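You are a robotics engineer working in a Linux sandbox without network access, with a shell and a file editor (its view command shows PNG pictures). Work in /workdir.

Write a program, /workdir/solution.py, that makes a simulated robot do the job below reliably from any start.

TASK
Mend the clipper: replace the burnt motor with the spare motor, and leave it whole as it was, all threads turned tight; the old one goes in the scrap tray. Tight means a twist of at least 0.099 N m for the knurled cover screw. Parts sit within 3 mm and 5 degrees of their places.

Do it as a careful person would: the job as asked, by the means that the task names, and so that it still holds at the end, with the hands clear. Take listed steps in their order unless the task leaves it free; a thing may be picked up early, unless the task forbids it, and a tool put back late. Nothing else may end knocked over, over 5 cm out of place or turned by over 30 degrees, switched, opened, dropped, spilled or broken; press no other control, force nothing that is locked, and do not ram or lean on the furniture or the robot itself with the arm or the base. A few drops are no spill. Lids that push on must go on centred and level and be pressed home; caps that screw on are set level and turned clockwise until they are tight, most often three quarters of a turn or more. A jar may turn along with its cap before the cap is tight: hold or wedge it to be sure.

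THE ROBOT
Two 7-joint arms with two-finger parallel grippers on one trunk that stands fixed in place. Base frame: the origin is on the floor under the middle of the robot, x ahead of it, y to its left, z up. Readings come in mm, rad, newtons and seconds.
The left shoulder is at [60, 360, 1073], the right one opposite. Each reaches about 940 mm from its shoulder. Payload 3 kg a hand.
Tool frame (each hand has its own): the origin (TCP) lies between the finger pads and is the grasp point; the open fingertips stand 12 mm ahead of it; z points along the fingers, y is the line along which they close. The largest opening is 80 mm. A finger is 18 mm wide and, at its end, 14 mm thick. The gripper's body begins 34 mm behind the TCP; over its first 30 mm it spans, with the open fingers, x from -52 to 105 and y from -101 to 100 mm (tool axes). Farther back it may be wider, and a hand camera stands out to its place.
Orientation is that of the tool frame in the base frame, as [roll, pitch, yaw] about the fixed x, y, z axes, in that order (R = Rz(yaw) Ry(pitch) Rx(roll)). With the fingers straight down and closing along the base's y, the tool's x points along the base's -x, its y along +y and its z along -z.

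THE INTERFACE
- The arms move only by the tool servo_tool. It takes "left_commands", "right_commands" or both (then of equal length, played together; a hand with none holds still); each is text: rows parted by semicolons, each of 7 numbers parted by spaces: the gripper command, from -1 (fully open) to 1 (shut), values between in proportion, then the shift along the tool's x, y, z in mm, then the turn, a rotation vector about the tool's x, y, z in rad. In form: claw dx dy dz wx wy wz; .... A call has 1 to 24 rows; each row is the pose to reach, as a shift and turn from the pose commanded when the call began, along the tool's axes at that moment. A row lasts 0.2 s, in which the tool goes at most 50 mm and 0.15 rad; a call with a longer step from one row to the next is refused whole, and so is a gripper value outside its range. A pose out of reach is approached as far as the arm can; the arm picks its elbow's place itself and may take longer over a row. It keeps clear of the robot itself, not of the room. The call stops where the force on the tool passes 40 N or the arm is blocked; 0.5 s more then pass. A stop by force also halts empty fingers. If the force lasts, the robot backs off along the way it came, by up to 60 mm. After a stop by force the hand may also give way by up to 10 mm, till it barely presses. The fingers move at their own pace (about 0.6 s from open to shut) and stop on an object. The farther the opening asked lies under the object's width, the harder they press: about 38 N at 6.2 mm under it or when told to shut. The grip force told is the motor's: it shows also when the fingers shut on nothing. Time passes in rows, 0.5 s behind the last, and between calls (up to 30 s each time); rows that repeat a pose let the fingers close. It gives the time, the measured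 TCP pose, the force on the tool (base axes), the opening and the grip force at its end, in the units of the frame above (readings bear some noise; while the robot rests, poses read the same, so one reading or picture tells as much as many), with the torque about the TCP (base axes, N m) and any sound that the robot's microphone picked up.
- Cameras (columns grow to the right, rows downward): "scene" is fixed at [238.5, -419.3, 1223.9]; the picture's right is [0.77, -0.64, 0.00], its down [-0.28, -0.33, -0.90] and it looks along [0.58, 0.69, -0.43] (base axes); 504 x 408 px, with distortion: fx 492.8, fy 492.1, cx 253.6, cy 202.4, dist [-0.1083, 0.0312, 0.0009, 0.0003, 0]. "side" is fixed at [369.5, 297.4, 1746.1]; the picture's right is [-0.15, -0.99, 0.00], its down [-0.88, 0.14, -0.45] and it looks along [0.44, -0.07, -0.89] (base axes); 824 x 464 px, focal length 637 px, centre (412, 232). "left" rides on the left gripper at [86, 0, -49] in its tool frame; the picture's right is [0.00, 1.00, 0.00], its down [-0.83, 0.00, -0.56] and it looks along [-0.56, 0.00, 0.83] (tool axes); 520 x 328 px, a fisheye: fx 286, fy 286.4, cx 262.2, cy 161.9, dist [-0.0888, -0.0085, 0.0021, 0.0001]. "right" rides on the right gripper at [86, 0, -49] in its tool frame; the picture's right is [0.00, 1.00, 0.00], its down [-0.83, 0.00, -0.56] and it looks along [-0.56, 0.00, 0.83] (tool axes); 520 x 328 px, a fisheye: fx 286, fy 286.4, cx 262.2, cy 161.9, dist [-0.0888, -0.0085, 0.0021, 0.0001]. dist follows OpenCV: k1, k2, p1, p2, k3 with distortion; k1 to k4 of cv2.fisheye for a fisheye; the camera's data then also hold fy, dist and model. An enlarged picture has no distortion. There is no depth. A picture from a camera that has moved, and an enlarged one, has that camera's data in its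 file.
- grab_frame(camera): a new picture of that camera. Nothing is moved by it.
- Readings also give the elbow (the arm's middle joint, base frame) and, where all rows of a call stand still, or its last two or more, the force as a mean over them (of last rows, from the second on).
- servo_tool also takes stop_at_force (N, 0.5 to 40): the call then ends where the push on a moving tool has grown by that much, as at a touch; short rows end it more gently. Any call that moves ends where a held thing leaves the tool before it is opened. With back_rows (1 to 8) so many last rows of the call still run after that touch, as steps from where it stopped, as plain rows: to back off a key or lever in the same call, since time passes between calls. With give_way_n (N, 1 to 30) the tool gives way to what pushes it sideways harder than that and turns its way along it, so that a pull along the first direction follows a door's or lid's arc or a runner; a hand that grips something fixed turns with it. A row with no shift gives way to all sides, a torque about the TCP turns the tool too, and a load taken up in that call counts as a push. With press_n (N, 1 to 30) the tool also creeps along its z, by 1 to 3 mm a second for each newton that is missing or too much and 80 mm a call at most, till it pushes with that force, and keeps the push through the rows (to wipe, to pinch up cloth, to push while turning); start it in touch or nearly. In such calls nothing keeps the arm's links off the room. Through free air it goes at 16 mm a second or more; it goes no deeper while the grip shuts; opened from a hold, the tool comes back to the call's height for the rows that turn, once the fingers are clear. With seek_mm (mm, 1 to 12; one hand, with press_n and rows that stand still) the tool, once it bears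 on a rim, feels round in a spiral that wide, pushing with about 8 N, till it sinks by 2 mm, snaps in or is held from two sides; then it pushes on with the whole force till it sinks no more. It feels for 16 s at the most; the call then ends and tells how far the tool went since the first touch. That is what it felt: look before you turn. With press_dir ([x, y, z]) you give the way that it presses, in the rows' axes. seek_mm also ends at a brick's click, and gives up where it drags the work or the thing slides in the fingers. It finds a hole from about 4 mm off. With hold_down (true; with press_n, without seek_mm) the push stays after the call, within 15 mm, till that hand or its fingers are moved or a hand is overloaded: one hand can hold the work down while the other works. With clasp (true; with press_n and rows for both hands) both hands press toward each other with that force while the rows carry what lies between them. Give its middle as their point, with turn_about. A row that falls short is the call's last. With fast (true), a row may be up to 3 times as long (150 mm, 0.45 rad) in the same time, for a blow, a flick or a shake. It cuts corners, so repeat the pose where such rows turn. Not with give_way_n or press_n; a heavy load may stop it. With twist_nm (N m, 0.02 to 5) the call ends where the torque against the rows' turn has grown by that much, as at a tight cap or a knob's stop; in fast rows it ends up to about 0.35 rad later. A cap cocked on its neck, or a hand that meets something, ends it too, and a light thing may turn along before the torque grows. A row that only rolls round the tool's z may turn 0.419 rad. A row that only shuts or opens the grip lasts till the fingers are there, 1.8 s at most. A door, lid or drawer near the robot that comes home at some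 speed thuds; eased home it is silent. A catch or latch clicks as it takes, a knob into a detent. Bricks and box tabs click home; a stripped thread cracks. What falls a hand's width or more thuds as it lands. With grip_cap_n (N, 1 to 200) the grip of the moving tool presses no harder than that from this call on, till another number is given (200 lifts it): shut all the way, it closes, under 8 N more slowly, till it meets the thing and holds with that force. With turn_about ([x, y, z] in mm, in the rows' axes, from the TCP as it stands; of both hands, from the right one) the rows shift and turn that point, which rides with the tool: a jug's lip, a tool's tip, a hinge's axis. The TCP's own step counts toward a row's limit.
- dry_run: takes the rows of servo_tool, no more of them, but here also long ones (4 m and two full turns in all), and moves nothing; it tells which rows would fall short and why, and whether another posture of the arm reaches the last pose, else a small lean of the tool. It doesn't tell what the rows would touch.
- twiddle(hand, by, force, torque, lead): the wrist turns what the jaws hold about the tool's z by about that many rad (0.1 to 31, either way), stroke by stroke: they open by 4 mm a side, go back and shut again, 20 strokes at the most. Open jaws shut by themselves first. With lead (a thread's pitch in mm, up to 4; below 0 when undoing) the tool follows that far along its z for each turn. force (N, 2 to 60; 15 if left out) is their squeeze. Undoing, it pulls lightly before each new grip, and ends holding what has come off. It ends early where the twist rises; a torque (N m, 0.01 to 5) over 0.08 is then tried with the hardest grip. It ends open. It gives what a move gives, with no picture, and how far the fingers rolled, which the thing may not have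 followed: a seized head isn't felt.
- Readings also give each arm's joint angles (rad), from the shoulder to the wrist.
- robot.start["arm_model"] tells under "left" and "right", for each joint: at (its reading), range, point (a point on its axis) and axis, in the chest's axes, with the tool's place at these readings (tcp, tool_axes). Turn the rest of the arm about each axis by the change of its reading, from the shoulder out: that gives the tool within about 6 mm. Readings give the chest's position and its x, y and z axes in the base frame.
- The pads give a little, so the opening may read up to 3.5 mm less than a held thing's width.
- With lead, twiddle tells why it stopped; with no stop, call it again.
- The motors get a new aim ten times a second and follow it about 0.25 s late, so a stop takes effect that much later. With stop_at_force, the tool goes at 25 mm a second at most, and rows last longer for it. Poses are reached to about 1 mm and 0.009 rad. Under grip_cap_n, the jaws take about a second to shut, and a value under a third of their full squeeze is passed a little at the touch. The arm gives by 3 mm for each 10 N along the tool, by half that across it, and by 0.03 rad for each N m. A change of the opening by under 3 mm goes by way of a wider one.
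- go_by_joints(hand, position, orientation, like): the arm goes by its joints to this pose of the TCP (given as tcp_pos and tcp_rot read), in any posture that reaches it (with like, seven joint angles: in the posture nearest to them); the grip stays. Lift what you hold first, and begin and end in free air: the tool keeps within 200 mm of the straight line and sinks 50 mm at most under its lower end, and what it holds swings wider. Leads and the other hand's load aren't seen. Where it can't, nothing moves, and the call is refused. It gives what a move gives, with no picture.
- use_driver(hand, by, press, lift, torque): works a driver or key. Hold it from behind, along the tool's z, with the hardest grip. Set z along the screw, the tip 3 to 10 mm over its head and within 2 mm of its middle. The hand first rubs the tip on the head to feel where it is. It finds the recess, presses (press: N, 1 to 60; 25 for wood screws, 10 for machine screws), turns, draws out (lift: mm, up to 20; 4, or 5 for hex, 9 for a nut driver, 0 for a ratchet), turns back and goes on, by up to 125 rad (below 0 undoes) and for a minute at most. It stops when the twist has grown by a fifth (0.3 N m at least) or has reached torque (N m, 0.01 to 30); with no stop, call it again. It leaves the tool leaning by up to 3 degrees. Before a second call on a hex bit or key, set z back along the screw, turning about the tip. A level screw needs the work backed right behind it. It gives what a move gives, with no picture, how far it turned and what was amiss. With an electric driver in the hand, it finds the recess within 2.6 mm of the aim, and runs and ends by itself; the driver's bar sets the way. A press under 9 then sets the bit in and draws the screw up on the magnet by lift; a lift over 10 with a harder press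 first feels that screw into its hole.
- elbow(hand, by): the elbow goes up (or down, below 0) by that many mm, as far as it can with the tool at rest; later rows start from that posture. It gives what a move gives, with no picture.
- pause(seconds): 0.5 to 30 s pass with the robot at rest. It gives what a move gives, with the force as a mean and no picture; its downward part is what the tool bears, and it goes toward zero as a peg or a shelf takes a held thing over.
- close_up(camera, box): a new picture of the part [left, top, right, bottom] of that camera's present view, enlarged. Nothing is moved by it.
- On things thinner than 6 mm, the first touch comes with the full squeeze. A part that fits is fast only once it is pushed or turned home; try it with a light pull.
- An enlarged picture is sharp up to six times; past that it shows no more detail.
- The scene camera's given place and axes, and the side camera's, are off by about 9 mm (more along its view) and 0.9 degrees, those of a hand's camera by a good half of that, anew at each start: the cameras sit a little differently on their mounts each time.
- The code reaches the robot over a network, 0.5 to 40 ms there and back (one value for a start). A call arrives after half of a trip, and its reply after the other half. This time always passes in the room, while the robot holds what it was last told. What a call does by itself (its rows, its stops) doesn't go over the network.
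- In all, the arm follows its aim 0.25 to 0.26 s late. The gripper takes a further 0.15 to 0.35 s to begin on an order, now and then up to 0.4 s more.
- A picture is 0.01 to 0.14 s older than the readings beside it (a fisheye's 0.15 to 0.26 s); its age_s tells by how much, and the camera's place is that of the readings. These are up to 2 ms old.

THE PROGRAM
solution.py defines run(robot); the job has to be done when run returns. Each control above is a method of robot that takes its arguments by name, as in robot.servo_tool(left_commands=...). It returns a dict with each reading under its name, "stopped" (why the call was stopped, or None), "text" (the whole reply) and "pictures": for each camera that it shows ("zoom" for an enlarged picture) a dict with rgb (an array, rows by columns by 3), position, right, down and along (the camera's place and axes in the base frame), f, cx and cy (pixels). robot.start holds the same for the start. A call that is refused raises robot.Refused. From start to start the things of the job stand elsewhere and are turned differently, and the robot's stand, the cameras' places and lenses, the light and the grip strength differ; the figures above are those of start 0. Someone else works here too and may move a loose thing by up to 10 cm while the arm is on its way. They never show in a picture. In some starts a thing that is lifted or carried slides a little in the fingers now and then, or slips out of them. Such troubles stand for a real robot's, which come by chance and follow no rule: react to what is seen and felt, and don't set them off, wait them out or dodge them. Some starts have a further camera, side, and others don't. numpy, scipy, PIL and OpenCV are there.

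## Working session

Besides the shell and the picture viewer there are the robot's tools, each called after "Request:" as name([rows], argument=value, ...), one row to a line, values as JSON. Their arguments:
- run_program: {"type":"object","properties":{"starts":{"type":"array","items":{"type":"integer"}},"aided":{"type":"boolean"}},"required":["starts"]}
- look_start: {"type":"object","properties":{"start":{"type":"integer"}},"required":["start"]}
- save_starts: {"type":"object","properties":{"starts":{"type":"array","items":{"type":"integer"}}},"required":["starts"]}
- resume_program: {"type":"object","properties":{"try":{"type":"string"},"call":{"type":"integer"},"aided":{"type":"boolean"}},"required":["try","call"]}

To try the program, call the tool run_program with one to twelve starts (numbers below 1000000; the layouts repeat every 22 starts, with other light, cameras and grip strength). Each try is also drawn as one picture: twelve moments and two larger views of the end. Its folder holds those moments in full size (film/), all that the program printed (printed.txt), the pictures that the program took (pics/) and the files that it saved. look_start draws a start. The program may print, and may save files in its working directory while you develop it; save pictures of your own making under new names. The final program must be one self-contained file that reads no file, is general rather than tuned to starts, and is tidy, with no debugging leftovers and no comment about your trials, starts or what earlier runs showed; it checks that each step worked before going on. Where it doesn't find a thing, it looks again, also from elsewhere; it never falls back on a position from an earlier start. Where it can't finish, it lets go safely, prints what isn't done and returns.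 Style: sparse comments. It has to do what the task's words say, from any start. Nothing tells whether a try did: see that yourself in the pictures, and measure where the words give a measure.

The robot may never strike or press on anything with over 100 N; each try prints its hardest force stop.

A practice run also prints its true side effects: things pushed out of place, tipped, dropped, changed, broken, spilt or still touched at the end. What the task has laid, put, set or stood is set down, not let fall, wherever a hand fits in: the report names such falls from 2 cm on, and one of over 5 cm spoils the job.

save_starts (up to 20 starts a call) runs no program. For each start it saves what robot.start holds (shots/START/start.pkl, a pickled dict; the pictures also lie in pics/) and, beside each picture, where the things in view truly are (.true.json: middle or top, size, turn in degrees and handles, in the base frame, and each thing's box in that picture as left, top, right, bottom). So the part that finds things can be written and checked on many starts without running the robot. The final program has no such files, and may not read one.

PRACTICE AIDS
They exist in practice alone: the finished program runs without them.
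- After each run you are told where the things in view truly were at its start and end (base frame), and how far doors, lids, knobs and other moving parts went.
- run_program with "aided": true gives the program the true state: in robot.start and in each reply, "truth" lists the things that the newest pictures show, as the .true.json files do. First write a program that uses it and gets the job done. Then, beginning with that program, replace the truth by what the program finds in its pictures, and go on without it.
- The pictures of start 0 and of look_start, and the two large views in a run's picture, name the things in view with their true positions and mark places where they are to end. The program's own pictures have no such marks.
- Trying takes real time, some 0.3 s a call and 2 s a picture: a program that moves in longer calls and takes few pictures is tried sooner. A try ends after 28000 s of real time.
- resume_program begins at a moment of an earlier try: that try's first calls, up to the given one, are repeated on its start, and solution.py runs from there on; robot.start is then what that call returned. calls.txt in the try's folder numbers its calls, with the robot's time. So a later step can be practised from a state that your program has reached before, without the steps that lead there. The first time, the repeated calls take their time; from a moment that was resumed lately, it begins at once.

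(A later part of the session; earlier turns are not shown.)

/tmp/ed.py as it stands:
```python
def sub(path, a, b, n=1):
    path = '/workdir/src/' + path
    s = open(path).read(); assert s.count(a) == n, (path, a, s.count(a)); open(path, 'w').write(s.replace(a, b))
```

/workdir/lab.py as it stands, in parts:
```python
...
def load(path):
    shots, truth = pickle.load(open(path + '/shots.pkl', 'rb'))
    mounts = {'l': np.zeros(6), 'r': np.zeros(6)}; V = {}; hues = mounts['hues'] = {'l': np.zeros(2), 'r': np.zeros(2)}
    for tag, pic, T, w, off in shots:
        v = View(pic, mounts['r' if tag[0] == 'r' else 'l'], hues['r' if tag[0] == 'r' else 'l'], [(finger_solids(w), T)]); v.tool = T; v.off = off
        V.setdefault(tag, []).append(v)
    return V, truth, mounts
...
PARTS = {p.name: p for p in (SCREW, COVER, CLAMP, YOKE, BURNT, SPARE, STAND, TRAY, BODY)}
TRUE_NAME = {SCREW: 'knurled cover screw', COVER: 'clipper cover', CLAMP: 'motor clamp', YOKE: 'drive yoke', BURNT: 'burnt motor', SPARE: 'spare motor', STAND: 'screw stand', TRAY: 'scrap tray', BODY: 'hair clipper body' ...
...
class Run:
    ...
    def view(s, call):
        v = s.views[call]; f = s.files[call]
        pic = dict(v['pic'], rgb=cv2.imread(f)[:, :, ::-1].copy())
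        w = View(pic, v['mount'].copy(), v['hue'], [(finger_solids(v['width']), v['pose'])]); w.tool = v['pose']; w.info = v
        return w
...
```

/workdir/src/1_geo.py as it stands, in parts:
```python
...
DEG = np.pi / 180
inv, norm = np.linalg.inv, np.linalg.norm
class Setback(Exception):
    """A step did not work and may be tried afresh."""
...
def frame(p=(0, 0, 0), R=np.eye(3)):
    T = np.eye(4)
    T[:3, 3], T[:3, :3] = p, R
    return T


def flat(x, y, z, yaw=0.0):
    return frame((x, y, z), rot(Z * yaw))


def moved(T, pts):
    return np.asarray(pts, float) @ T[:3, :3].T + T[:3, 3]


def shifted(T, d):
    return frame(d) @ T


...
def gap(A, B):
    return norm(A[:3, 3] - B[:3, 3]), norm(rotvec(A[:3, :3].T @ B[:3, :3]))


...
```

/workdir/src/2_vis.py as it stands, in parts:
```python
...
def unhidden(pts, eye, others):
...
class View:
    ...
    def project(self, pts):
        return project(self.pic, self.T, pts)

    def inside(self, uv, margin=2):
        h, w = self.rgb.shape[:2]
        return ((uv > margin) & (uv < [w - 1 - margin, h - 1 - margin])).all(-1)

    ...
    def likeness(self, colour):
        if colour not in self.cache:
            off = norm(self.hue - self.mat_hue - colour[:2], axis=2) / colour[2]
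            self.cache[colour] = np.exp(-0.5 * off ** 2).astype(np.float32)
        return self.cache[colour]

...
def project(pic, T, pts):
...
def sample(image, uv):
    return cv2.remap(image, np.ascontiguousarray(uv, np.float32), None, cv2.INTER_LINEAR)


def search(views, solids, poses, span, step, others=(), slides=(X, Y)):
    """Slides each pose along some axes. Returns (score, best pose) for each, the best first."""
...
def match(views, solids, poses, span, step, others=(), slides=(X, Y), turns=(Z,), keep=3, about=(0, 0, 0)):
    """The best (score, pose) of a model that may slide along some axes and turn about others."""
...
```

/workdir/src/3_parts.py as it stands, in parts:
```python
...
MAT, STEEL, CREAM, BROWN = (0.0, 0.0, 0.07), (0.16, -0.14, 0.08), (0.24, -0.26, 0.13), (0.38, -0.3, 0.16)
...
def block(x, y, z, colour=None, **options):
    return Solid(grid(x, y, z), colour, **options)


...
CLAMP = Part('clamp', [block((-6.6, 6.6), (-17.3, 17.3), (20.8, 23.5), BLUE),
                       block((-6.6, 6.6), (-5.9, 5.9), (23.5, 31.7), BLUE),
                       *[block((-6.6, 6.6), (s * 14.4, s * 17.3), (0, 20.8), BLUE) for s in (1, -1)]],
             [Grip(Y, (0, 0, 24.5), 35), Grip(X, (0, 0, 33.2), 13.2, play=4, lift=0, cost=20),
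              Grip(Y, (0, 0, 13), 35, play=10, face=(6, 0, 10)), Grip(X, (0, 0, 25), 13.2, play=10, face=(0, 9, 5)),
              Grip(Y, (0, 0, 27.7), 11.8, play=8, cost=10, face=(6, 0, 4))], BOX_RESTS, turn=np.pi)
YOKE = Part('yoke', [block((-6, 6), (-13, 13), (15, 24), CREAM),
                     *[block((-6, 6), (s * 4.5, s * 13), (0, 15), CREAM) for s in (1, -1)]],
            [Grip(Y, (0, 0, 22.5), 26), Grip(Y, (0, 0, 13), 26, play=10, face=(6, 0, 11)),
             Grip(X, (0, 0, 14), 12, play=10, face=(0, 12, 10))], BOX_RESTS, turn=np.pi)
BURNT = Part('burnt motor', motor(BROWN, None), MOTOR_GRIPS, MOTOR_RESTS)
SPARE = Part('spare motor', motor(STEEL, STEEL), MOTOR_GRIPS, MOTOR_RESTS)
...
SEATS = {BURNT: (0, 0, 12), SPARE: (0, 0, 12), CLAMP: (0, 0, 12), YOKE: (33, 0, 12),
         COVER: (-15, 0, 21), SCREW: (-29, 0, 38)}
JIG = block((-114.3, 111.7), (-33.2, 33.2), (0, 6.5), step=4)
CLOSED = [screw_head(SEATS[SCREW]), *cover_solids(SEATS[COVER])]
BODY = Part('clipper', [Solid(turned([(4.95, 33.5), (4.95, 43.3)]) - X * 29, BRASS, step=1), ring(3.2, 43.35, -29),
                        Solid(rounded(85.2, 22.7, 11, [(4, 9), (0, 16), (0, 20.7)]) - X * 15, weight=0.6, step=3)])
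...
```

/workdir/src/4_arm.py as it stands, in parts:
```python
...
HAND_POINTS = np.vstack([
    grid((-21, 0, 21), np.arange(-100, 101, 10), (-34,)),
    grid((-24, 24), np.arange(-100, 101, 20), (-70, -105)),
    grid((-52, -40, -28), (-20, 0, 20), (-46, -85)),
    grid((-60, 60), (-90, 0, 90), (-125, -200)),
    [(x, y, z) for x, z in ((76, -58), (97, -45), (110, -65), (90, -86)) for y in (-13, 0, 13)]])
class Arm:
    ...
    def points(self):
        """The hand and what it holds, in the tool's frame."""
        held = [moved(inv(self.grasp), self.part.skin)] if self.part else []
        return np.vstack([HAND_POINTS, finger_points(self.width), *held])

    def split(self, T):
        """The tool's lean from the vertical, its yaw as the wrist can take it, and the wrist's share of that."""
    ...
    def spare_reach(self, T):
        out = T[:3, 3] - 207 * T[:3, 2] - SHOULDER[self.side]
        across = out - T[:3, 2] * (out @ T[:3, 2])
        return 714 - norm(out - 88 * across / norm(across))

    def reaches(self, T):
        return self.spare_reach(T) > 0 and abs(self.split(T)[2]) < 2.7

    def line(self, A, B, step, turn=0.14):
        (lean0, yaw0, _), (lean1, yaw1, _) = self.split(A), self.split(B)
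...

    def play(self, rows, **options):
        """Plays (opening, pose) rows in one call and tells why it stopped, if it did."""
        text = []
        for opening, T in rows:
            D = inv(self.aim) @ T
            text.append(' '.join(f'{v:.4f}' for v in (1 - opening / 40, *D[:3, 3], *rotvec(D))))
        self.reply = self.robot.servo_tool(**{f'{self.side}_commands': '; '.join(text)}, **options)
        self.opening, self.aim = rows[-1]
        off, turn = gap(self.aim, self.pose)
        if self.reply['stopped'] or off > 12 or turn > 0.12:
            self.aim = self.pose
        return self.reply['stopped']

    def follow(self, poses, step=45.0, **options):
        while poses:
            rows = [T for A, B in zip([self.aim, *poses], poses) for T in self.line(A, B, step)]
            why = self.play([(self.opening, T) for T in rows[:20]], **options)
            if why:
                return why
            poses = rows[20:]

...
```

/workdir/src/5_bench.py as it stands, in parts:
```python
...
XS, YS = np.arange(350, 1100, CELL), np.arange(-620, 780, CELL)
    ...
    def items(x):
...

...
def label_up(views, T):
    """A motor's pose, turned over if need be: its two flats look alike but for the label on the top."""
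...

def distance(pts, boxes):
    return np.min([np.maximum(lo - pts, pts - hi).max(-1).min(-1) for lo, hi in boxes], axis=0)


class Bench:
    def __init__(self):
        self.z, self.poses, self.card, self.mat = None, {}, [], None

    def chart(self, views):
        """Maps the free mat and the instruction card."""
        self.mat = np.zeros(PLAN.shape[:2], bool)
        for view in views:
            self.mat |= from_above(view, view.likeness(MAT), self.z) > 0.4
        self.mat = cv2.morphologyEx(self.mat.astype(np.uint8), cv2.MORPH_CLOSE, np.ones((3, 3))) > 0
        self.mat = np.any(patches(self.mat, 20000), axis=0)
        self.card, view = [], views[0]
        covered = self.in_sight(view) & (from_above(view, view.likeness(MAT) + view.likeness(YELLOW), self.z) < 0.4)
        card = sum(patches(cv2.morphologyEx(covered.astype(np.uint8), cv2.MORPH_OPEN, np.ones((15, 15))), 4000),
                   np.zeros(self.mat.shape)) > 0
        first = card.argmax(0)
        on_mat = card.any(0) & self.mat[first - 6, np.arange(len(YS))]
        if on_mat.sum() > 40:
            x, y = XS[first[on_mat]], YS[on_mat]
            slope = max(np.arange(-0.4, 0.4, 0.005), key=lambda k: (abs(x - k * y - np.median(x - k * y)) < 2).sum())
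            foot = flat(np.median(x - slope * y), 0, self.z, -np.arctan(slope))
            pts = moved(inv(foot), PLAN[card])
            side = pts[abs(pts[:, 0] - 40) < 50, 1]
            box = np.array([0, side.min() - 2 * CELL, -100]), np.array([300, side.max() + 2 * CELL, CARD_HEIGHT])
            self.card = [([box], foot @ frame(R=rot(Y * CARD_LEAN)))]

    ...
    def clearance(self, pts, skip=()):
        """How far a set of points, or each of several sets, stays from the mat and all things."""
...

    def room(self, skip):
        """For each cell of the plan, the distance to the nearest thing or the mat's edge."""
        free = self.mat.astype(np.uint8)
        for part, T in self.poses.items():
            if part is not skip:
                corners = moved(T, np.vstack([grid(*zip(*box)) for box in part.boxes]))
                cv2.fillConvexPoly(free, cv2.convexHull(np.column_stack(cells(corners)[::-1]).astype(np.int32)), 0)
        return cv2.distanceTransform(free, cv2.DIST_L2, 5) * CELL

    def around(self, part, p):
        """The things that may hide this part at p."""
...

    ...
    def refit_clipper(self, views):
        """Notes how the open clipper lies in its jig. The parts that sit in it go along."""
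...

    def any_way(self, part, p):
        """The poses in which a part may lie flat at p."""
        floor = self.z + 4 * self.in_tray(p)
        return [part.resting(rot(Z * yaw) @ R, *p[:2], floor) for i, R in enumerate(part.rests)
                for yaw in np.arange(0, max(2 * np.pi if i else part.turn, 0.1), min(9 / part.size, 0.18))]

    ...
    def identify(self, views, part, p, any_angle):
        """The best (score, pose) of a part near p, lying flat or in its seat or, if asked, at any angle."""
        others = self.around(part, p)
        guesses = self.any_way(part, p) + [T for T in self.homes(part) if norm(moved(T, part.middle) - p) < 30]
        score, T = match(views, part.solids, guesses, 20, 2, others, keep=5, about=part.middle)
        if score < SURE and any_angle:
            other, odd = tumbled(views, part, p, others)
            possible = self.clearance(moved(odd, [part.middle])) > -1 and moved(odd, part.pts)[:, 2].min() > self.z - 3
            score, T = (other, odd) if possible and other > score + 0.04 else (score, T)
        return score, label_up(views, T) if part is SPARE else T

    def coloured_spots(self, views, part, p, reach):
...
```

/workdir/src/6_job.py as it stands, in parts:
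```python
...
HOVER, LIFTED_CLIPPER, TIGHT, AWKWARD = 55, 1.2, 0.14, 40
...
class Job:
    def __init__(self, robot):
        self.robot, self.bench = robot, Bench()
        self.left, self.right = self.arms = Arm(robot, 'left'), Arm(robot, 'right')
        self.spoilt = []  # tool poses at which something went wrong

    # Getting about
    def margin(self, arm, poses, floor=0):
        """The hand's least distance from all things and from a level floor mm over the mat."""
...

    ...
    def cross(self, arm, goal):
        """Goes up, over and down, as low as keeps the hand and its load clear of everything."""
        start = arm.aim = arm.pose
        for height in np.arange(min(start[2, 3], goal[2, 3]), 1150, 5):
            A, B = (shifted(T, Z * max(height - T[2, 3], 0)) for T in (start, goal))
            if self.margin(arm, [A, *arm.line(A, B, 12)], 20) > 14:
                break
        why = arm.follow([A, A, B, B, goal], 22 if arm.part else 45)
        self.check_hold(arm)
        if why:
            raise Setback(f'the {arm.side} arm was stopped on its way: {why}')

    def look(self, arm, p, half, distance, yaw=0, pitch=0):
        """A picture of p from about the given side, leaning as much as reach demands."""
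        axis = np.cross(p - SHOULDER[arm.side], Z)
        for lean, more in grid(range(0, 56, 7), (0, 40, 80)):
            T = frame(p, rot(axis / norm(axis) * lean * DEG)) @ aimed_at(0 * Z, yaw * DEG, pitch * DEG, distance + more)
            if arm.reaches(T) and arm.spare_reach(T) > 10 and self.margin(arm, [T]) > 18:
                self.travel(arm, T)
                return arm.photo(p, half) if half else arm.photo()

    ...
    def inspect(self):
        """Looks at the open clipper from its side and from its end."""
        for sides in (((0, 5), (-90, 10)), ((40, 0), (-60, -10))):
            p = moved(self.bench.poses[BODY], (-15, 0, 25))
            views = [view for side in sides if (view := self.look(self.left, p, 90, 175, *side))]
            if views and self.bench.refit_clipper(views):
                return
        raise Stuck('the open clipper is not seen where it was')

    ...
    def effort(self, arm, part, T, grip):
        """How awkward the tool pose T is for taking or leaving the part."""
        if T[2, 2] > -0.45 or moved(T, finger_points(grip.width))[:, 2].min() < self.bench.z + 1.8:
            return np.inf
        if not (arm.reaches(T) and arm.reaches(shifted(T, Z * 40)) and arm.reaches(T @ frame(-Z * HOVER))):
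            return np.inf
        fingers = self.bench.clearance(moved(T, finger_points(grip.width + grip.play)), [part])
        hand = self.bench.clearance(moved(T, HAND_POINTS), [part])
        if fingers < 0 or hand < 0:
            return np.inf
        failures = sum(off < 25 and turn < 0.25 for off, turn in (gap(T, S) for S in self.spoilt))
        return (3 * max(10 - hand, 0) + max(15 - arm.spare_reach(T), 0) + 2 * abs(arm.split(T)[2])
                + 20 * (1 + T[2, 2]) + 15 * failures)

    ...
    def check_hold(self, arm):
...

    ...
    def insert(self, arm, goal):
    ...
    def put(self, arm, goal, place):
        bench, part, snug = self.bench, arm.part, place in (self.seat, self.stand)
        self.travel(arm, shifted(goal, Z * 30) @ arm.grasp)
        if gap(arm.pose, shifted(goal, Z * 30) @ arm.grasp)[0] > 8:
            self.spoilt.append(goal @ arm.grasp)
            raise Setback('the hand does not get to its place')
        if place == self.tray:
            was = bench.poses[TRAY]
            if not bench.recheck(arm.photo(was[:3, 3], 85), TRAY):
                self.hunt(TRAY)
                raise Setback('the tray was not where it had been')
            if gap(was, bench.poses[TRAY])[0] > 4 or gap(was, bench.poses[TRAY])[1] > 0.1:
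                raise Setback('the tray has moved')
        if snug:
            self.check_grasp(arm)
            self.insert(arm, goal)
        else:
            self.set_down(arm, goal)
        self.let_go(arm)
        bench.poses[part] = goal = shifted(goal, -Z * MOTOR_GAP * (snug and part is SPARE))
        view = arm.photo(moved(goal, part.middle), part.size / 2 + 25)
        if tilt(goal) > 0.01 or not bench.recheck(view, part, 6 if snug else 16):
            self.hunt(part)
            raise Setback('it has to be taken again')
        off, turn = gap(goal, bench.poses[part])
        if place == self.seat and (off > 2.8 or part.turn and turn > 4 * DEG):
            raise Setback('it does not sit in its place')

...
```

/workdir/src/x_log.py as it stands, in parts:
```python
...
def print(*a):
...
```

View /workdir/v/a.png

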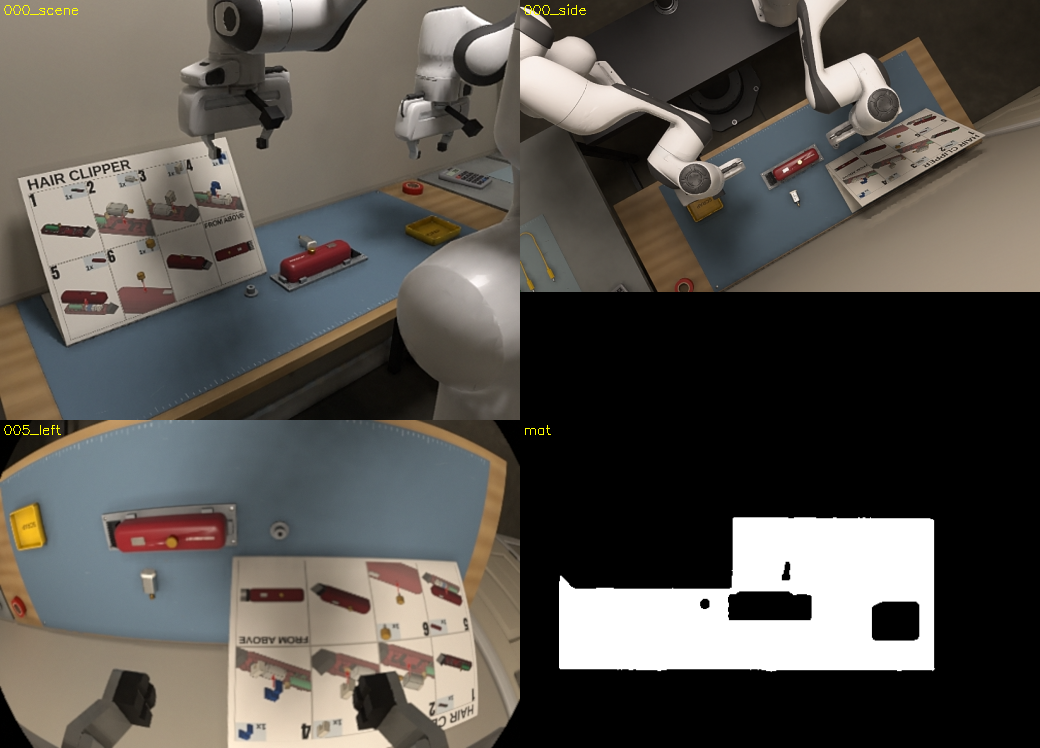

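```bash
cd /workdir; cat > /tmp/t31.py <<'E'
from lab import *
import json
for d in sorted(glob.glob('runs/03[12]_start*')+glob.glob('runs/029_start*'), key=lambda d:int(d.split('start')[1])%22):
    if not os.path.exists(d+'/bench.pkl'): continue
    z, poses, card, mat = pickle.load(open(d+'/bench.pkl','rb'))
    i = np.argwhere(mat); s = int(d.split('start')[1])
    last = len(XS)-1-mat[::-1].argmax(0); col = mat.any(0)
    print(s%22, d[5:], 'clipper', poses['clipper'][:2,3].round(), 'spare', poses['spare motor'][:2,3].round(), 'tray', poses['scrap tray'][:2,3].round(), 'mat x', XS[i[:,0].min()], XS[i[:,0].max()], np.percentile(XS[last[col]], [60, 80, 95]), 'y', YS[i[:,1].min()], YS[i[:,1].max()], 'card', [moved(C, [0, box[0][1], 0]).round()[:2] for (box,), C in card])
E
./py /tmp/t31.py
```

```text
0 032_start22 clipper [790. 205.] spare [757. -97.] tray [875.   8.] mat x 622.5 1035.0 [1032.5 1032.5 1032.5] y -237.5 777.5 card [array([847., 295.])]
0 029_start0 clipper [790. 205.] spare [757. -97.] tray [875.   8.] mat x 622.5 1037.5 [1035.  1035.  1037.5] y -237.5 777.5 card [array([852., 300.])]
1 031_start23 clipper [790. 155.] spare [696. -41.] tray [ 749. -175.] mat x 622.5 1037.5 [1035. 1035. 1035.] y -285.0 725.0 card [array([847., 267.])]
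1 032_start45 clipper [790. 155.] spare [696. -42.] tray [ 750. -175.] mat x 625.0 1040.0 [1037.5 1037.5 1040. ] y -285.0 737.5 card [array([849., 269.])]
1 029_start1 clipper [790. 154.] spare [696. -42.] tray [ 749. -175.] mat x 622.5 1037.5 [1035.  1035.  1037.5] y -287.5 730.0 card [array([852., 271.])]
2 031_start24 clipper [690. 105.] spare [ 747. -112.] tray [ 636. -168.] mat x 522.5 937.5 [935.  937.5 937.5] y -337.5 677.5 card [array([723., 235.])]
3 032_start25 clipper [740.  55.] spare [ 778. -104.] tray [ 786. -212.] mat x 572.5 987.5 [985.  985.  987.5] y -385.0 630.0 card [array([797., 190.])]
4 031_start26 clipper [690. 105.] spare [773.  45.] tray [ 644. -102.] mat x 522.5 937.5 [935.  937.5 937.5] y -335.0 682.5 card [array([750., 173.])]
4 029_start4 clipper [690. 104.] spare [773.  44.] tray [ 643. -102.] mat x 522.5 935.0 [932.5 932.5 935. ] y -335.0 677.5 card [array([755., 170.])]
5 031_start27 clipper [690. 105.] spare [809.   2.] tray [602. -99.] mat x 522.5 937.5 [935.  937.5 937.5] y -335.0 682.5 card [array([754., 242.])]
6 032_start28 clipper [790. 155.] spare [832. -43.] tray [ 750. -175.] mat x 622.5 1037.5 [1035.  1037.5 1037.5] y -285.0 735.0 card [array([855., 241.])]
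6 029_start6 clipper [790. 154.] spare [832. -44.] tray [ 749. -176.] mat x 622.5 1037.5 [1035.  1035.  1037.5] y -287.5 720.0 card [array([857., 244.])]
7 032_start29 clipper [790. 105.] spare [668.  44.] tray [ 750. -225.] mat x 620.0 1037.5 [1032.5 1035.  1037.5] y -335.0 677.5 card [array([843., 238.])]
7 029_start7 clipper [790. 105.] spare [668.  44.] tray [ 750. -225.] mat x 622.5 1040.0 [1035.  1037.5 1037.5] y -335.0 677.5 card [array([848., 239.])]
8 031_start30 clipper [790. 105.] spare [853. -63.] tray [707. -67.] mat x 622.5 1037.5 [1035.  1035.  1037.5] y -335.0 685.0 card [array([840., 117.])]
8 032_start52 clipper [790. 104.] spare [854. -63.] tray [707. -67.] mat x 622.5 1035.0 [1030.  1032.5 1032.5] y -335.0 680.0 card [array([842., 111.])]
8 029_start8 clipper [790. 105.] spare [854. -62.] tray [707. -67.] mat x 622.5 1042.5 [1035.  1037.5 1037.5] y -335.0 680.0 card [array([848., 114.])]
9 031_start31 clipper [787. 105.] spare [662.  49.] tray [ 749. -225.] mat x 612.5 1040.0 [1032.5 1035.  1037.5] y -335.0 677.5 card [array([828., 236.])]
9 032_start53 clipper [790. 105.] spare [665.  49.] tray [ 750. -225.] mat x 622.5 1037.5 [1032.5 1035.  1035. ] y -337.5 675.0 card [array([831., 230.])]
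9 029_start9 clipper [790. 105.] spare [665.  49.] tray [ 749. -225.] mat x 622.5 1037.5 [1032.5 1035.  1035. ] y -337.5 682.5 card [array([835., 236.])]
10 031_start32 clipper [690. 105.] spare [566.  96.] tray [ 650. -225.] mat x 522.5 937.5 [935.  935.  937.5] y -335.0 682.5 card [array([748., 246.])]
10 029_start10 clipper [690. 105.] spare [565.  96.] tray [ 650. -225.] mat x 522.5 937.5 [932.5 935.  937.5] y -335.0 685.0 card [array([753., 251.])]
11 032_start33 clipper [690. 105.] spare [761. -37.] tray [638. -84.] mat x 522.5 937.5 [935. 935. 935.] y -335.0 685.0 card [array([742., 179.])]
12 031_start34 clipper [790. 205.] spare [797. -12.] tray [702.  -9.] mat x 622.5 1042.5 [1037.5 1040.  1042.5] y -237.5 777.5 card [array([846., 245.])]
12 032_start56 clipper [791. 205.] spare [797. -12.] tray [702.  -9.] mat x 625.0 1040.0 [1037.5 1037.5 1040. ] y -235.0 777.5 card [array([845., 243.])]
13 031_start35 clipper [690.  55.] spare [ 740. -179.] tray [ 650. -275.] mat x 522.5 940.0 [937.5 937.5 940. ] y -385.0 632.5 card [array([726., 166.])]
14 031_start36 clipper [690. 105.] spare [794. -48.] tray [ 650. -225.] mat x 525.0 950.0 [935.  937.5 945. ] y -335.0 675.0 card [array([722., 224.])]
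15 031_start37 clipper [740. 105.] spare [829.  34.] tray [ 743. -120.] mat x 572.5 990.0 [985.  987.5 987.5] y -337.5 680.0 card [array([796., 197.])]
16 032_start38 clipper [590. 105.] spare [684.  63.] tray [ 550. -226.] mat x 420.0 835.0 [832.5 835.  835. ] y -337.5 672.5 card [array([644., 193.])]
16 029_start16 clipper [590. 105.] spare [684.  63.] tray [ 550. -225.] mat x 420.0 835.0 [832.5 835.  835. ] y -335.0 672.5 card [array([644., 398.])]
17 032_start39 clipper [840. 205.] spare [739.  32.] tray [854.  -3.] mat x 675.0 1092.5 [1087.5 1090.  1090. ] y -235.0 777.5 card [array([893., 335.])]
17 029_start17 clipper [840. 204.] spare [739.  31.] tray [854.  -4.] mat x 672.5 1085.0 [1082.5 1082.5 1085. ] y -235.0 777.5 card [array([896., 338.])]
18 031_start40 clipper [740. 105.] spare [821. -47.] tray [ 676. -124.] mat x 572.5 987.5 [985.  985.  987.5] y -335.0 682.5 card [array([803., 195.])]
19 032_start41 clipper [790. 155.] spare [844.   1.] tray [ 750. -175.] mat x 622.5 1040.0 [1037.5 1037.5 1037.5] y -285.0 737.5 card [array([849., 283.])]
19 029_start19 clipper [790. 155.] spare [843.   1.] tray [ 750. -175.] mat x 622.5 1035.0 [1032.5 1035.  1035. ] y -285.0 730.0 card [array([851., 286.])]
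```

```bash
cd /workdir; cat > /tmp/t32.py <<'E'
from lab import *
import re
for d in sorted(glob.glob('runs/03[12]_start*')):
    run, s = int(d[5:8]), int(d.split('start')[1])
    R = Run(run, s)
    L = [l for l in open(d + '/log.txt') if ' refit True' in l]
    for l in L[-3:]:
        nums = re.search(r'True \[(.*?)\] (\S+)', l); p = np.array(nums[1].split(), float); yaw = float(nums[2]) * DEG
        calls = eval(l[l.rindex('['):]); body = flat(*p, yaw)
        V = [R.view(c) for c in calls]
        tr = {}
        for v in V: tr.update(v.info['truth'])
        b = Bench(); b.z = p[2]; b.poses[BODY] = body; off = {}
        for part in (SPARE, YOKE, CLAMP):
            t = tr.get(TRUE_NAME[part]); T = body @ frame(SEATS[part])
            if t and norm(np.array(t['centre']) - moved(T, part.middle)) < 30: b.poses[part] = T; off[part] = norm(np.array(t['centre']) - moved(T, part.middle))
        out = []
        for part in off:
            T = b.poses[part]
            sc, S = match(V, part.solids, [T], 2, 1, b.around(part, T[:3, 3]), keep=1, about=part.middle)
            out.append(f'{part.name[:5]} {sc:.2f} d{gap(S, T)[0]:.1f} true{off[part]:.1f}')
        print(run, s, calls, ' | '.join(out), flush=True)
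E
./py /tmp/t32.py
```

```text
31 23 [163, 166] yoke 0.45 d0.1 true0.2 | clamp 0.46 d0.7 true0.2
31 24 [457, 460] spare 0.67 d1.3 true1.1
31 24 [483, 486] spare 0.65 d1.0 true1.1 | yoke 0.63 d0.3 true0.3
31 24 [514, 517] spare 0.62 d0.2 true0.9 | yoke 0.62 d0.4 true0.9 | clamp 0.59 d0.1 true0.7
31 26 [483, 486] spare 0.61 d1.0 true1.1
31 26 [542, 545] spare 0.57 d0.5 true0.7 | yoke 0.56 d0.4 true1.4
31 26 [573, 576] spare 0.54 d0.2 true0.5 | yoke 0.62 d0.4 true0.7 | clamp 0.60 d0.2 true0.4
31 27 [398, 401] spare 0.64 d0.2 true0.7
31 27 [426, 429] spare 0.60 d0.2 true0.5 | yoke 0.51 d0.4 true0.9
31 27 [457, 460] spare 0.49 d0.2 true0.5 | yoke 0.51 d0.5 true0.5 | clamp 0.58 d0.2 true0.5
31 30 [189, 192] yoke 0.53 d0.4 true0.5 | clamp 0.50 d0.6 true0.5
31 31 [341, 344] spare 0.63 d1.1 true2.2
31 31 [373, 376] spare 0.57 d0.5 true1.5 | yoke 0.57 d0.4 true1.5
31 31 [400, 403] spare 0.55 d0.3 true2.1 | yoke 0.54 d0.3 true2.2 | clamp 0.58 d0.1 true2.1
31 32 [530, 533] spare 0.65 d0.3 true0.6
31 32 [557, 560] spare 0.62 d0.4 true0.5 | yoke 0.61 d0.2 true0.4
31 32 [583, 586] spare 0.53 d0.5 true0.6 | yoke 0.62 d0.2 true0.8 | clamp 0.59 d0.3 true0.7
31 34 [415, 418] spare 0.68 d0.4 true0.4
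31 34 [444, 447] spare 0.68 d0.2 true0.6 | yoke 0.65 d0.5 true0.7
31 34 [473, 476] spare 0.62 d0.7 true0.5 | yoke 0.60 d0.4 true0.6 | clamp 0.63 d0.2 true0.9
31 35 [429, 432] spare 0.66 d0.4 true0.6
31 35 [459, 462] spare 0.62 d0.1 true0.7 | yoke 0.65 d0.4 true0.3
31 35 [487, 490] spare 0.65 d0.3 true1.1 | yoke 0.69 d0.2 true0.2 | clamp 0.61 d0.2 true1.0
31 36 [329, 332] spare 0.62 d0.2 true0.7
31 36 [358, 361] spare 0.62 d0.3 true0.7 | yoke 0.68 d0.1 true0.5
31 36 [385, 388] spare 0.52 d0.5 true1.1 | yoke 0.66 d0.1 true0.7 | clamp 0.60 d0.1 true0.5
31 37 [351, 354] spare 0.67 d1.5 true1.1
31 37 [379, 382] spare 0.69 d1.0 true0.2 | yoke 0.63 d0.1 true0.2
31 37 [403, 406] spare 0.64 d0.6 true0.9 | yoke 0.64 d0.3 true0.6 | clamp 0.61 d0.1 true0.6
31 40 [550, 553] spare 0.67 d0.4 true0.5
31 40 [577, 580] spare 0.62 d0.3 true0.6 | yoke 0.62 d0.6 true0.7
31 40 [612, 615] spare 0.59 d0.5 true0.6 | yoke 0.59 d0.6 true0.8 | clamp 0.65 d0.3 true0.6
32 22 [400, 403] spare 0.63 d0.9 true0.5
32 22 [451, 454] spare 0.62 d1.1 true0.9 | yoke 0.59 d0.1 true0.8
32 22 [480, 483] spare 0.61 d0.7 true0.8 | yoke 0.59 d0.3 true0.3 | clamp 0.60 d0.1 true0.7
32 25 [424, 427] spare 0.68 d0.7 true0.8
32 25 [480, 483] spare 0.67 d0.5 true0.5 | yoke 0.61 d0.2 true0.3
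32 25 [508, 511] spare 0.59 d0.8 true0.6 | yoke 0.60 d0.3 true0.6 | clamp 0.62 d0.1 true0.6
32 28 [423, 426] spare 0.63 d1.2 true1.6
32 28 [475, 478] spare 0.67 d0.7 true1.0 | yoke 0.57 d0.7 true0.5
32 28 [503, 506] spare 0.60 d0.8 true0.4 | yoke 0.53 d0.5 true0.4 | clamp 0.62 d0.2 true0.5
32 29 [168, 171] yoke 0.54 d0.3 true1.0 | clamp 0.55 d0.3 true0.8
32 33 [362, 365] spare 0.63 d0.9 true1.3
32 33 [409, 412] spare 0.60 d0.7 true0.8 | yoke 0.67 d0.3 true0.4
32 33 [468, 471] spare 0.52 d0.7 true0.6 | yoke 0.14 d1.4 true17.6 | clamp 0.61 d0.2 true0.7
32 38 [271, 274] yoke 0.52 d0.6 true1.2 | clamp 0.48 d0.5 true0.6
32 38 [414, 417] 
32 39 [168, 171] yoke 0.60 d0.4 true0.3 | clamp 0.57 d0.4 true0.4
32 39 [400, 403] 
32 41 [166, 169] yoke 0.57 d0.4 true0.5 | clamp 0.59 d0.1 true0.5
32 45 [368, 371] spare 0.60 d0.5 true0.7
32 45 [417, 420] spare 0.62 d0.4 true0.6 | yoke 0.59 d0.4 true0.5
32 45 [448, 451] spare 0.58 d0.4 true1.0 | yoke 0.58 d0.4 true0.6 | clamp 0.63 d0.2 true0.6
32 52 [398, 401] spare 0.71 d0.4 true0.3
32 52 [439, 442] spare 0.62 d0.6 true0.4 | yoke 0.56 d0.2 true0.4
32 52 [499, 502] spare 0.63 d0.4 true0.5 | yoke 0.17 d1.2 true15.9 | clamp 0.59 d0.1 true0.5
32 53 [363, 366] spare 0.67 d0.2 true0.7
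32 53 [405, 408] spare 0.66 d0.2 true0.6 | yoke 0.60 d0.6 true0.8
32 53 [434, 437] spare 0.63 d0.1 true0.8 | yoke 0.57 d0.6 true1.2 | clamp 0.62 d0.3 true0.8
32 56 [421, 424] spare 0.58 d0.7 true0.4
32 56 [475, 478] spare 0.59 d0.6 true0.2 | yoke 0.52 d0.5 true0.1
32 56 [520, 523] spare 0.58 d0.6 true0.3 | yoke 0.52 d0.5 true0.8 | clamp 0.59 d0.2 true1.1
```

```bash
cd /workdir; cat > /tmp/t33.py <<'E'
from lab import *
def like(view, solid, T, colour, others):
    pts = moved(T, solid.inner)
    pts = pts[unhidden(pts, view.eye, [*others, *view.hidden_by]) & view.inside(view.project(pts))]
    return sample(view.likeness(colour), view.project(pts)[None]).mean() if len(pts) else np.nan
rows = {BURNT: [], SPARE: []}
for d in sorted(glob.glob('runs/03[12]_start*')):
    run, s = int(d[5:8]), int(d.split('start')[1])
    R = Run(run, s)
    for m in R.matches:
        part = PARTS[m['part']]
        if part in rows and m['who'] in ('identify', 'tumbled') and m['score'] > 0.45:
            V = [R.view(c) for c in m['calls']]
            others = [(PARTS[n].solids, P) for n, P in m['others'] if n]
            tr = {}
            for v in V: tr.update(v.info['truth'])
            who = [q for q in rows if TRUE_NAME[q] in tr and norm(np.array(tr[TRUE_NAME[q]]['centre']) - moved(m['T'], part.middle)) < 14]
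            a = [np.nanmean([like(v, part.solids[0], m['T'], c, others) for v in V]) for c in (BROWN, STEEL)]
            if who: rows[who[0]].append((a[0], a[1]))
            if not who or who[0] is not part: print(run, s, m['call'], 'as', part.name, 'is', who and who[0].name, round(m['score'], 2), np.round(a, 2))
for p, r in rows.items():
    r = np.array(r); print(p.name, len(r), 'brown', np.percentile(r[:, 0], [0, 5, 50, 95, 100]), 'steel', np.percentile(r[:, 1], [0, 5, 50, 95, 100]), 'diff', np.percentile(r[:, 0] - r[:, 1], [0, 2, 5, 50, 95, 98, 100]))
E
./py /tmp/t33.py
```

```text
32 33 320 as spare motor is [] 0.47 [0.4  0.71]
32 39 310 as burnt motor is spare motor 0.54 [0.25 0.77]
32 39 317 as burnt motor is spare motor 0.61 [0.3  0.78]
32 39 317 as burnt motor is spare motor 0.62 [0.3  0.78]
32 39 338 as burnt motor is spare motor 0.61 [0.26 0.81]
32 39 345 as burnt motor is spare motor 0.65 [0.32 0.78]
32 39 436 as spare motor is burnt motor 0.47 [0.84 0.07]
32 39 472 as spare motor is [] 0.49 [0.28 0.84]
32 39 498 as spare motor is [] 0.53 [0.3  0.83]
32 39 505 as spare motor is [] 0.48 [0.29 0.85]
burnt motor 9 brown [0.67 0.67 0.8  0.85 0.85] steel [0.   0.   0.06 0.1  0.12] diff [0.66 0.67 0.67 0.73 0.8  0.8  0.81]
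spare motor 112 brown [0.2  0.26 0.37 0.44 0.46] steel [0.56 0.6  0.73 0.83 0.88] diff [-0.61 -0.56 -0.53 -0.38 -0.17 -0.15 -0.1 ]
```

```bash
cd /workdir; cp -r src old/src_ctx6; cat > /tmp/e1.py <<'E'
import sys; sys.path.insert(0, '/tmp')
from ed import sub
# wall
sub('5_bench.py', "        self.z, self.poses, self.card, self.mat = None, {}, [], None\n",
    "        self.z, self.poses, self.card, self.mat, self.wall = None, {}, [], None, np.inf\n")
sub('5_bench.py', '"""Maps the free mat and the instruction card."""', '"""Maps the free mat, the wall behind it and the instruction card."""')
sub('5_bench.py', "        self.card, view = [], views[0]\n",
    "        self.wall = np.percentile(XS[::-1][self.mat[::-1].argmax(0)][self.mat.any(0)], 80) + 5\n        self.card, view = [], views[0]\n")
sub('5_bench.py', "    def room(self, skip):",
    '''    def to_wall(self, poses, pts):
        return self.wall - max(moved(T, pts)[:, 0].max() for T in poses)

    def room(self, skip):''')
sub('6_job.py', '''        """Goes up, over and down, as low as keeps the hand and its load clear of everything."""
        start = arm.aim = arm.pose
        for height in np.arange(min(start[2, 3], goal[2, 3]), 1150, 5):
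            A, B = (shifted(T, Z * max(height - T[2, 3], 0)) for T in (start, goal))
            if self.margin(arm, [A, *arm.line(A, B, 12)], 20) > 14:
                break
        why = arm.follow([A, A, B, B, goal], 22 if arm.part else 45)
        self.check_hold(arm)
        if why:
            raise Setback(f'the {arm.side} arm was stopped on its way: {why}')
''', '''        """Goes up, over and down, as low and as straight as keeps the hand and its load clear of everything."""
        start = arm.aim = arm.pose
        back = max(15 - self.bench.to_wall(arm.line(start, goal, 12), arm.points()), 0)
        for height in np.arange(min(start[2, 3], goal[2, 3]), 1150, 5):
            A, B = (shifted(T, Z * max(height - T[2, 3], 0)) for T in (start, goal))
            way = [A, A, shifted(A, -X * back), shifted(B, -X * back), B, B] if back else [A, A, B, B]
            if self.margin(arm, arm.path(way, 12), 20) > 14:
                break
        why = arm.follow([*way, goal], 22 if arm.part else 45)
        self.check_hold(arm)
        if why:
            self.spoilt += [goal] * 3
            self.knocks += 1
            raise (Stuck if self.knocks > 3 else Setback)(f'the {arm.side} arm was stopped on its way: {why}')

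    def failures(self, T):
        return sum(off < 25 and turn < 0.25 for off, turn in (gap(T, S) for S in self.spoilt))
''')
sub('6_job.py', "        self.spoilt = []  # tool poses at which something went wrong\n", "        self.spoilt, self.knocks = [], 0  # spoilt: tool poses at which something went wrong\n")
sub('6_job.py', '''            if arm.reaches(T) and arm.spare_reach(T) > 10 and self.margin(arm, [T]) > 18:
''', '''            if (arm.reaches(T) and arm.spare_reach(T) > 10 and not self.failures(T)
                    and min(self.margin(arm, [T]), self.bench.to_wall([T], arm.points())) > 18):
''')
sub('6_job.py', '''        if not (arm.reaches(T) and arm.reaches(shifted(T, Z * 40)) and arm.reaches(T @ frame(-Z * HOVER))):
            return np.inf
''', '''        way = T, shifted(T, Z * 40), T @ frame(-Z * HOVER)
        if not all(map(arm.reaches, way)):
            return np.inf
''')
sub('6_job.py', '''        hand = self.bench.clearance(moved(T, HAND_POINTS), [part])
''', '''        hand = min(self.bench.clearance(moved(T, HAND_POINTS), [part]), self.bench.to_wall(way, HAND_POINTS))
''')
sub('6_job.py', '''        failures = sum(off < 25 and turn < 0.25 for off, turn in (gap(T, S) for S in self.spoilt))
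''', '')
sub('6_job.py', "15 * failures)", "15 * self.failures(T))")
sub('4_arm.py', '''    def play(self, rows, **options):''', '''    def path(self, poses, step):
        return [T for A, B in zip(poses, poses[1:]) for T in self.line(A, B, step)]

    def play(self, rows, **options):''')
sub('4_arm.py', "            rows = [T for A, B in zip([self.aim, *poses], poses) for T in self.line(A, B, step)]\n", "            rows = self.path([self.aim, *poses], step)\n")
# colour
sub('5_bench.py', "def distance(pts, boxes):", '''def scorched(views, T):
    """Whether the can of the motor at T is brown rather than bright."""
    pts = moved(T, BURNT.solids[0].inner)[None]
    return np.mean([sample(v.likeness(BROWN) - v.likeness(STEEL), v.project(pts)) for v in views]) > 0.2


def distance(pts, boxes):''')
sub('5_bench.py', "        return score, label_up(views, T) if part is SPARE else T\n", '''        if part in (BURNT, SPARE) and scorched(views, T) != (part is BURNT):
            return 0.0, T
        return score, label_up(views, T) if part is SPARE else T
''')
# seats
sub('3_parts.py', "JIG = block(", "INNER = SPARE, YOKE, CLAMP\nJIG = block(")
sub('5_bench.py', "    def any_way(self, part, p):", '''    def seated(self, part):
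        off, turn = gap(self.poses[BODY] @ frame(SEATS[part]), self.poses[part])
        return off < 2.8 and (turn < 4 * DEG or not part.turn)

    def any_way(self, part, p):''')
sub('6_job.py', '''            if views and self.bench.refit_clipper(views):
                return
''', '''            if views and self.bench.refit_clipper(views):
                return views
''')
sub('6_job.py', '''        off, turn = gap(goal, bench.poses[part])
        if place == self.seat and (off > 2.8 or part.turn and turn > 4 * DEG):
''', '''        off, turn = gap(goal, bench.poses[part])
        if place == self.seat and (off > 2.8 or part.turn and turn > 4 * DEG):
''')
E
python3 /tmp/e1.py; cat > /tmp/t34.py <<'E'
from lab import *
rows = {BURNT: [], SPARE: []}
for d in sorted(glob.glob('runs/03[012]_start*')):
    run, s = int(d[5:8]), int(d.split('start')[1])
    R = Run(run, s)
    for m in R.matches:
        part = PARTS[m['part']]
        if part in rows and m['score'] > 0.45 and (m['who'] in ('identify', 'tumbled') or part is BURNT):
            V = [R.view(c) for c in m.get('calls', [m['call']])]
            tr = {}
            for v in V: tr.update(v.info['truth'])
            who = [q for q in rows if TRUE_NAME[q] in tr and norm(np.array(tr[TRUE_NAME[q]]['centre']) - moved(m['T'], part.middle)) < 14]
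            pts = moved(m['T'], BURNT.solids[0].inner)[None]
            if who: rows[who[0]].append(np.mean([sample(v.likeness(BROWN) - v.likeness(STEEL), v.project(pts)) for v in V]))
for p, r in rows.items(): print(p.name, len(r), np.percentile(r, [0, 2, 5, 50, 95, 98, 100]))
E
./py /tmp/t34.py
```

```text
burnt motor 200 [0.42 0.5  0.57 0.75 0.9  0.92 0.96]
spare motor 164 [-0.61 -0.55 -0.52 -0.39 -0.17 -0.15 -0.1 ]
```

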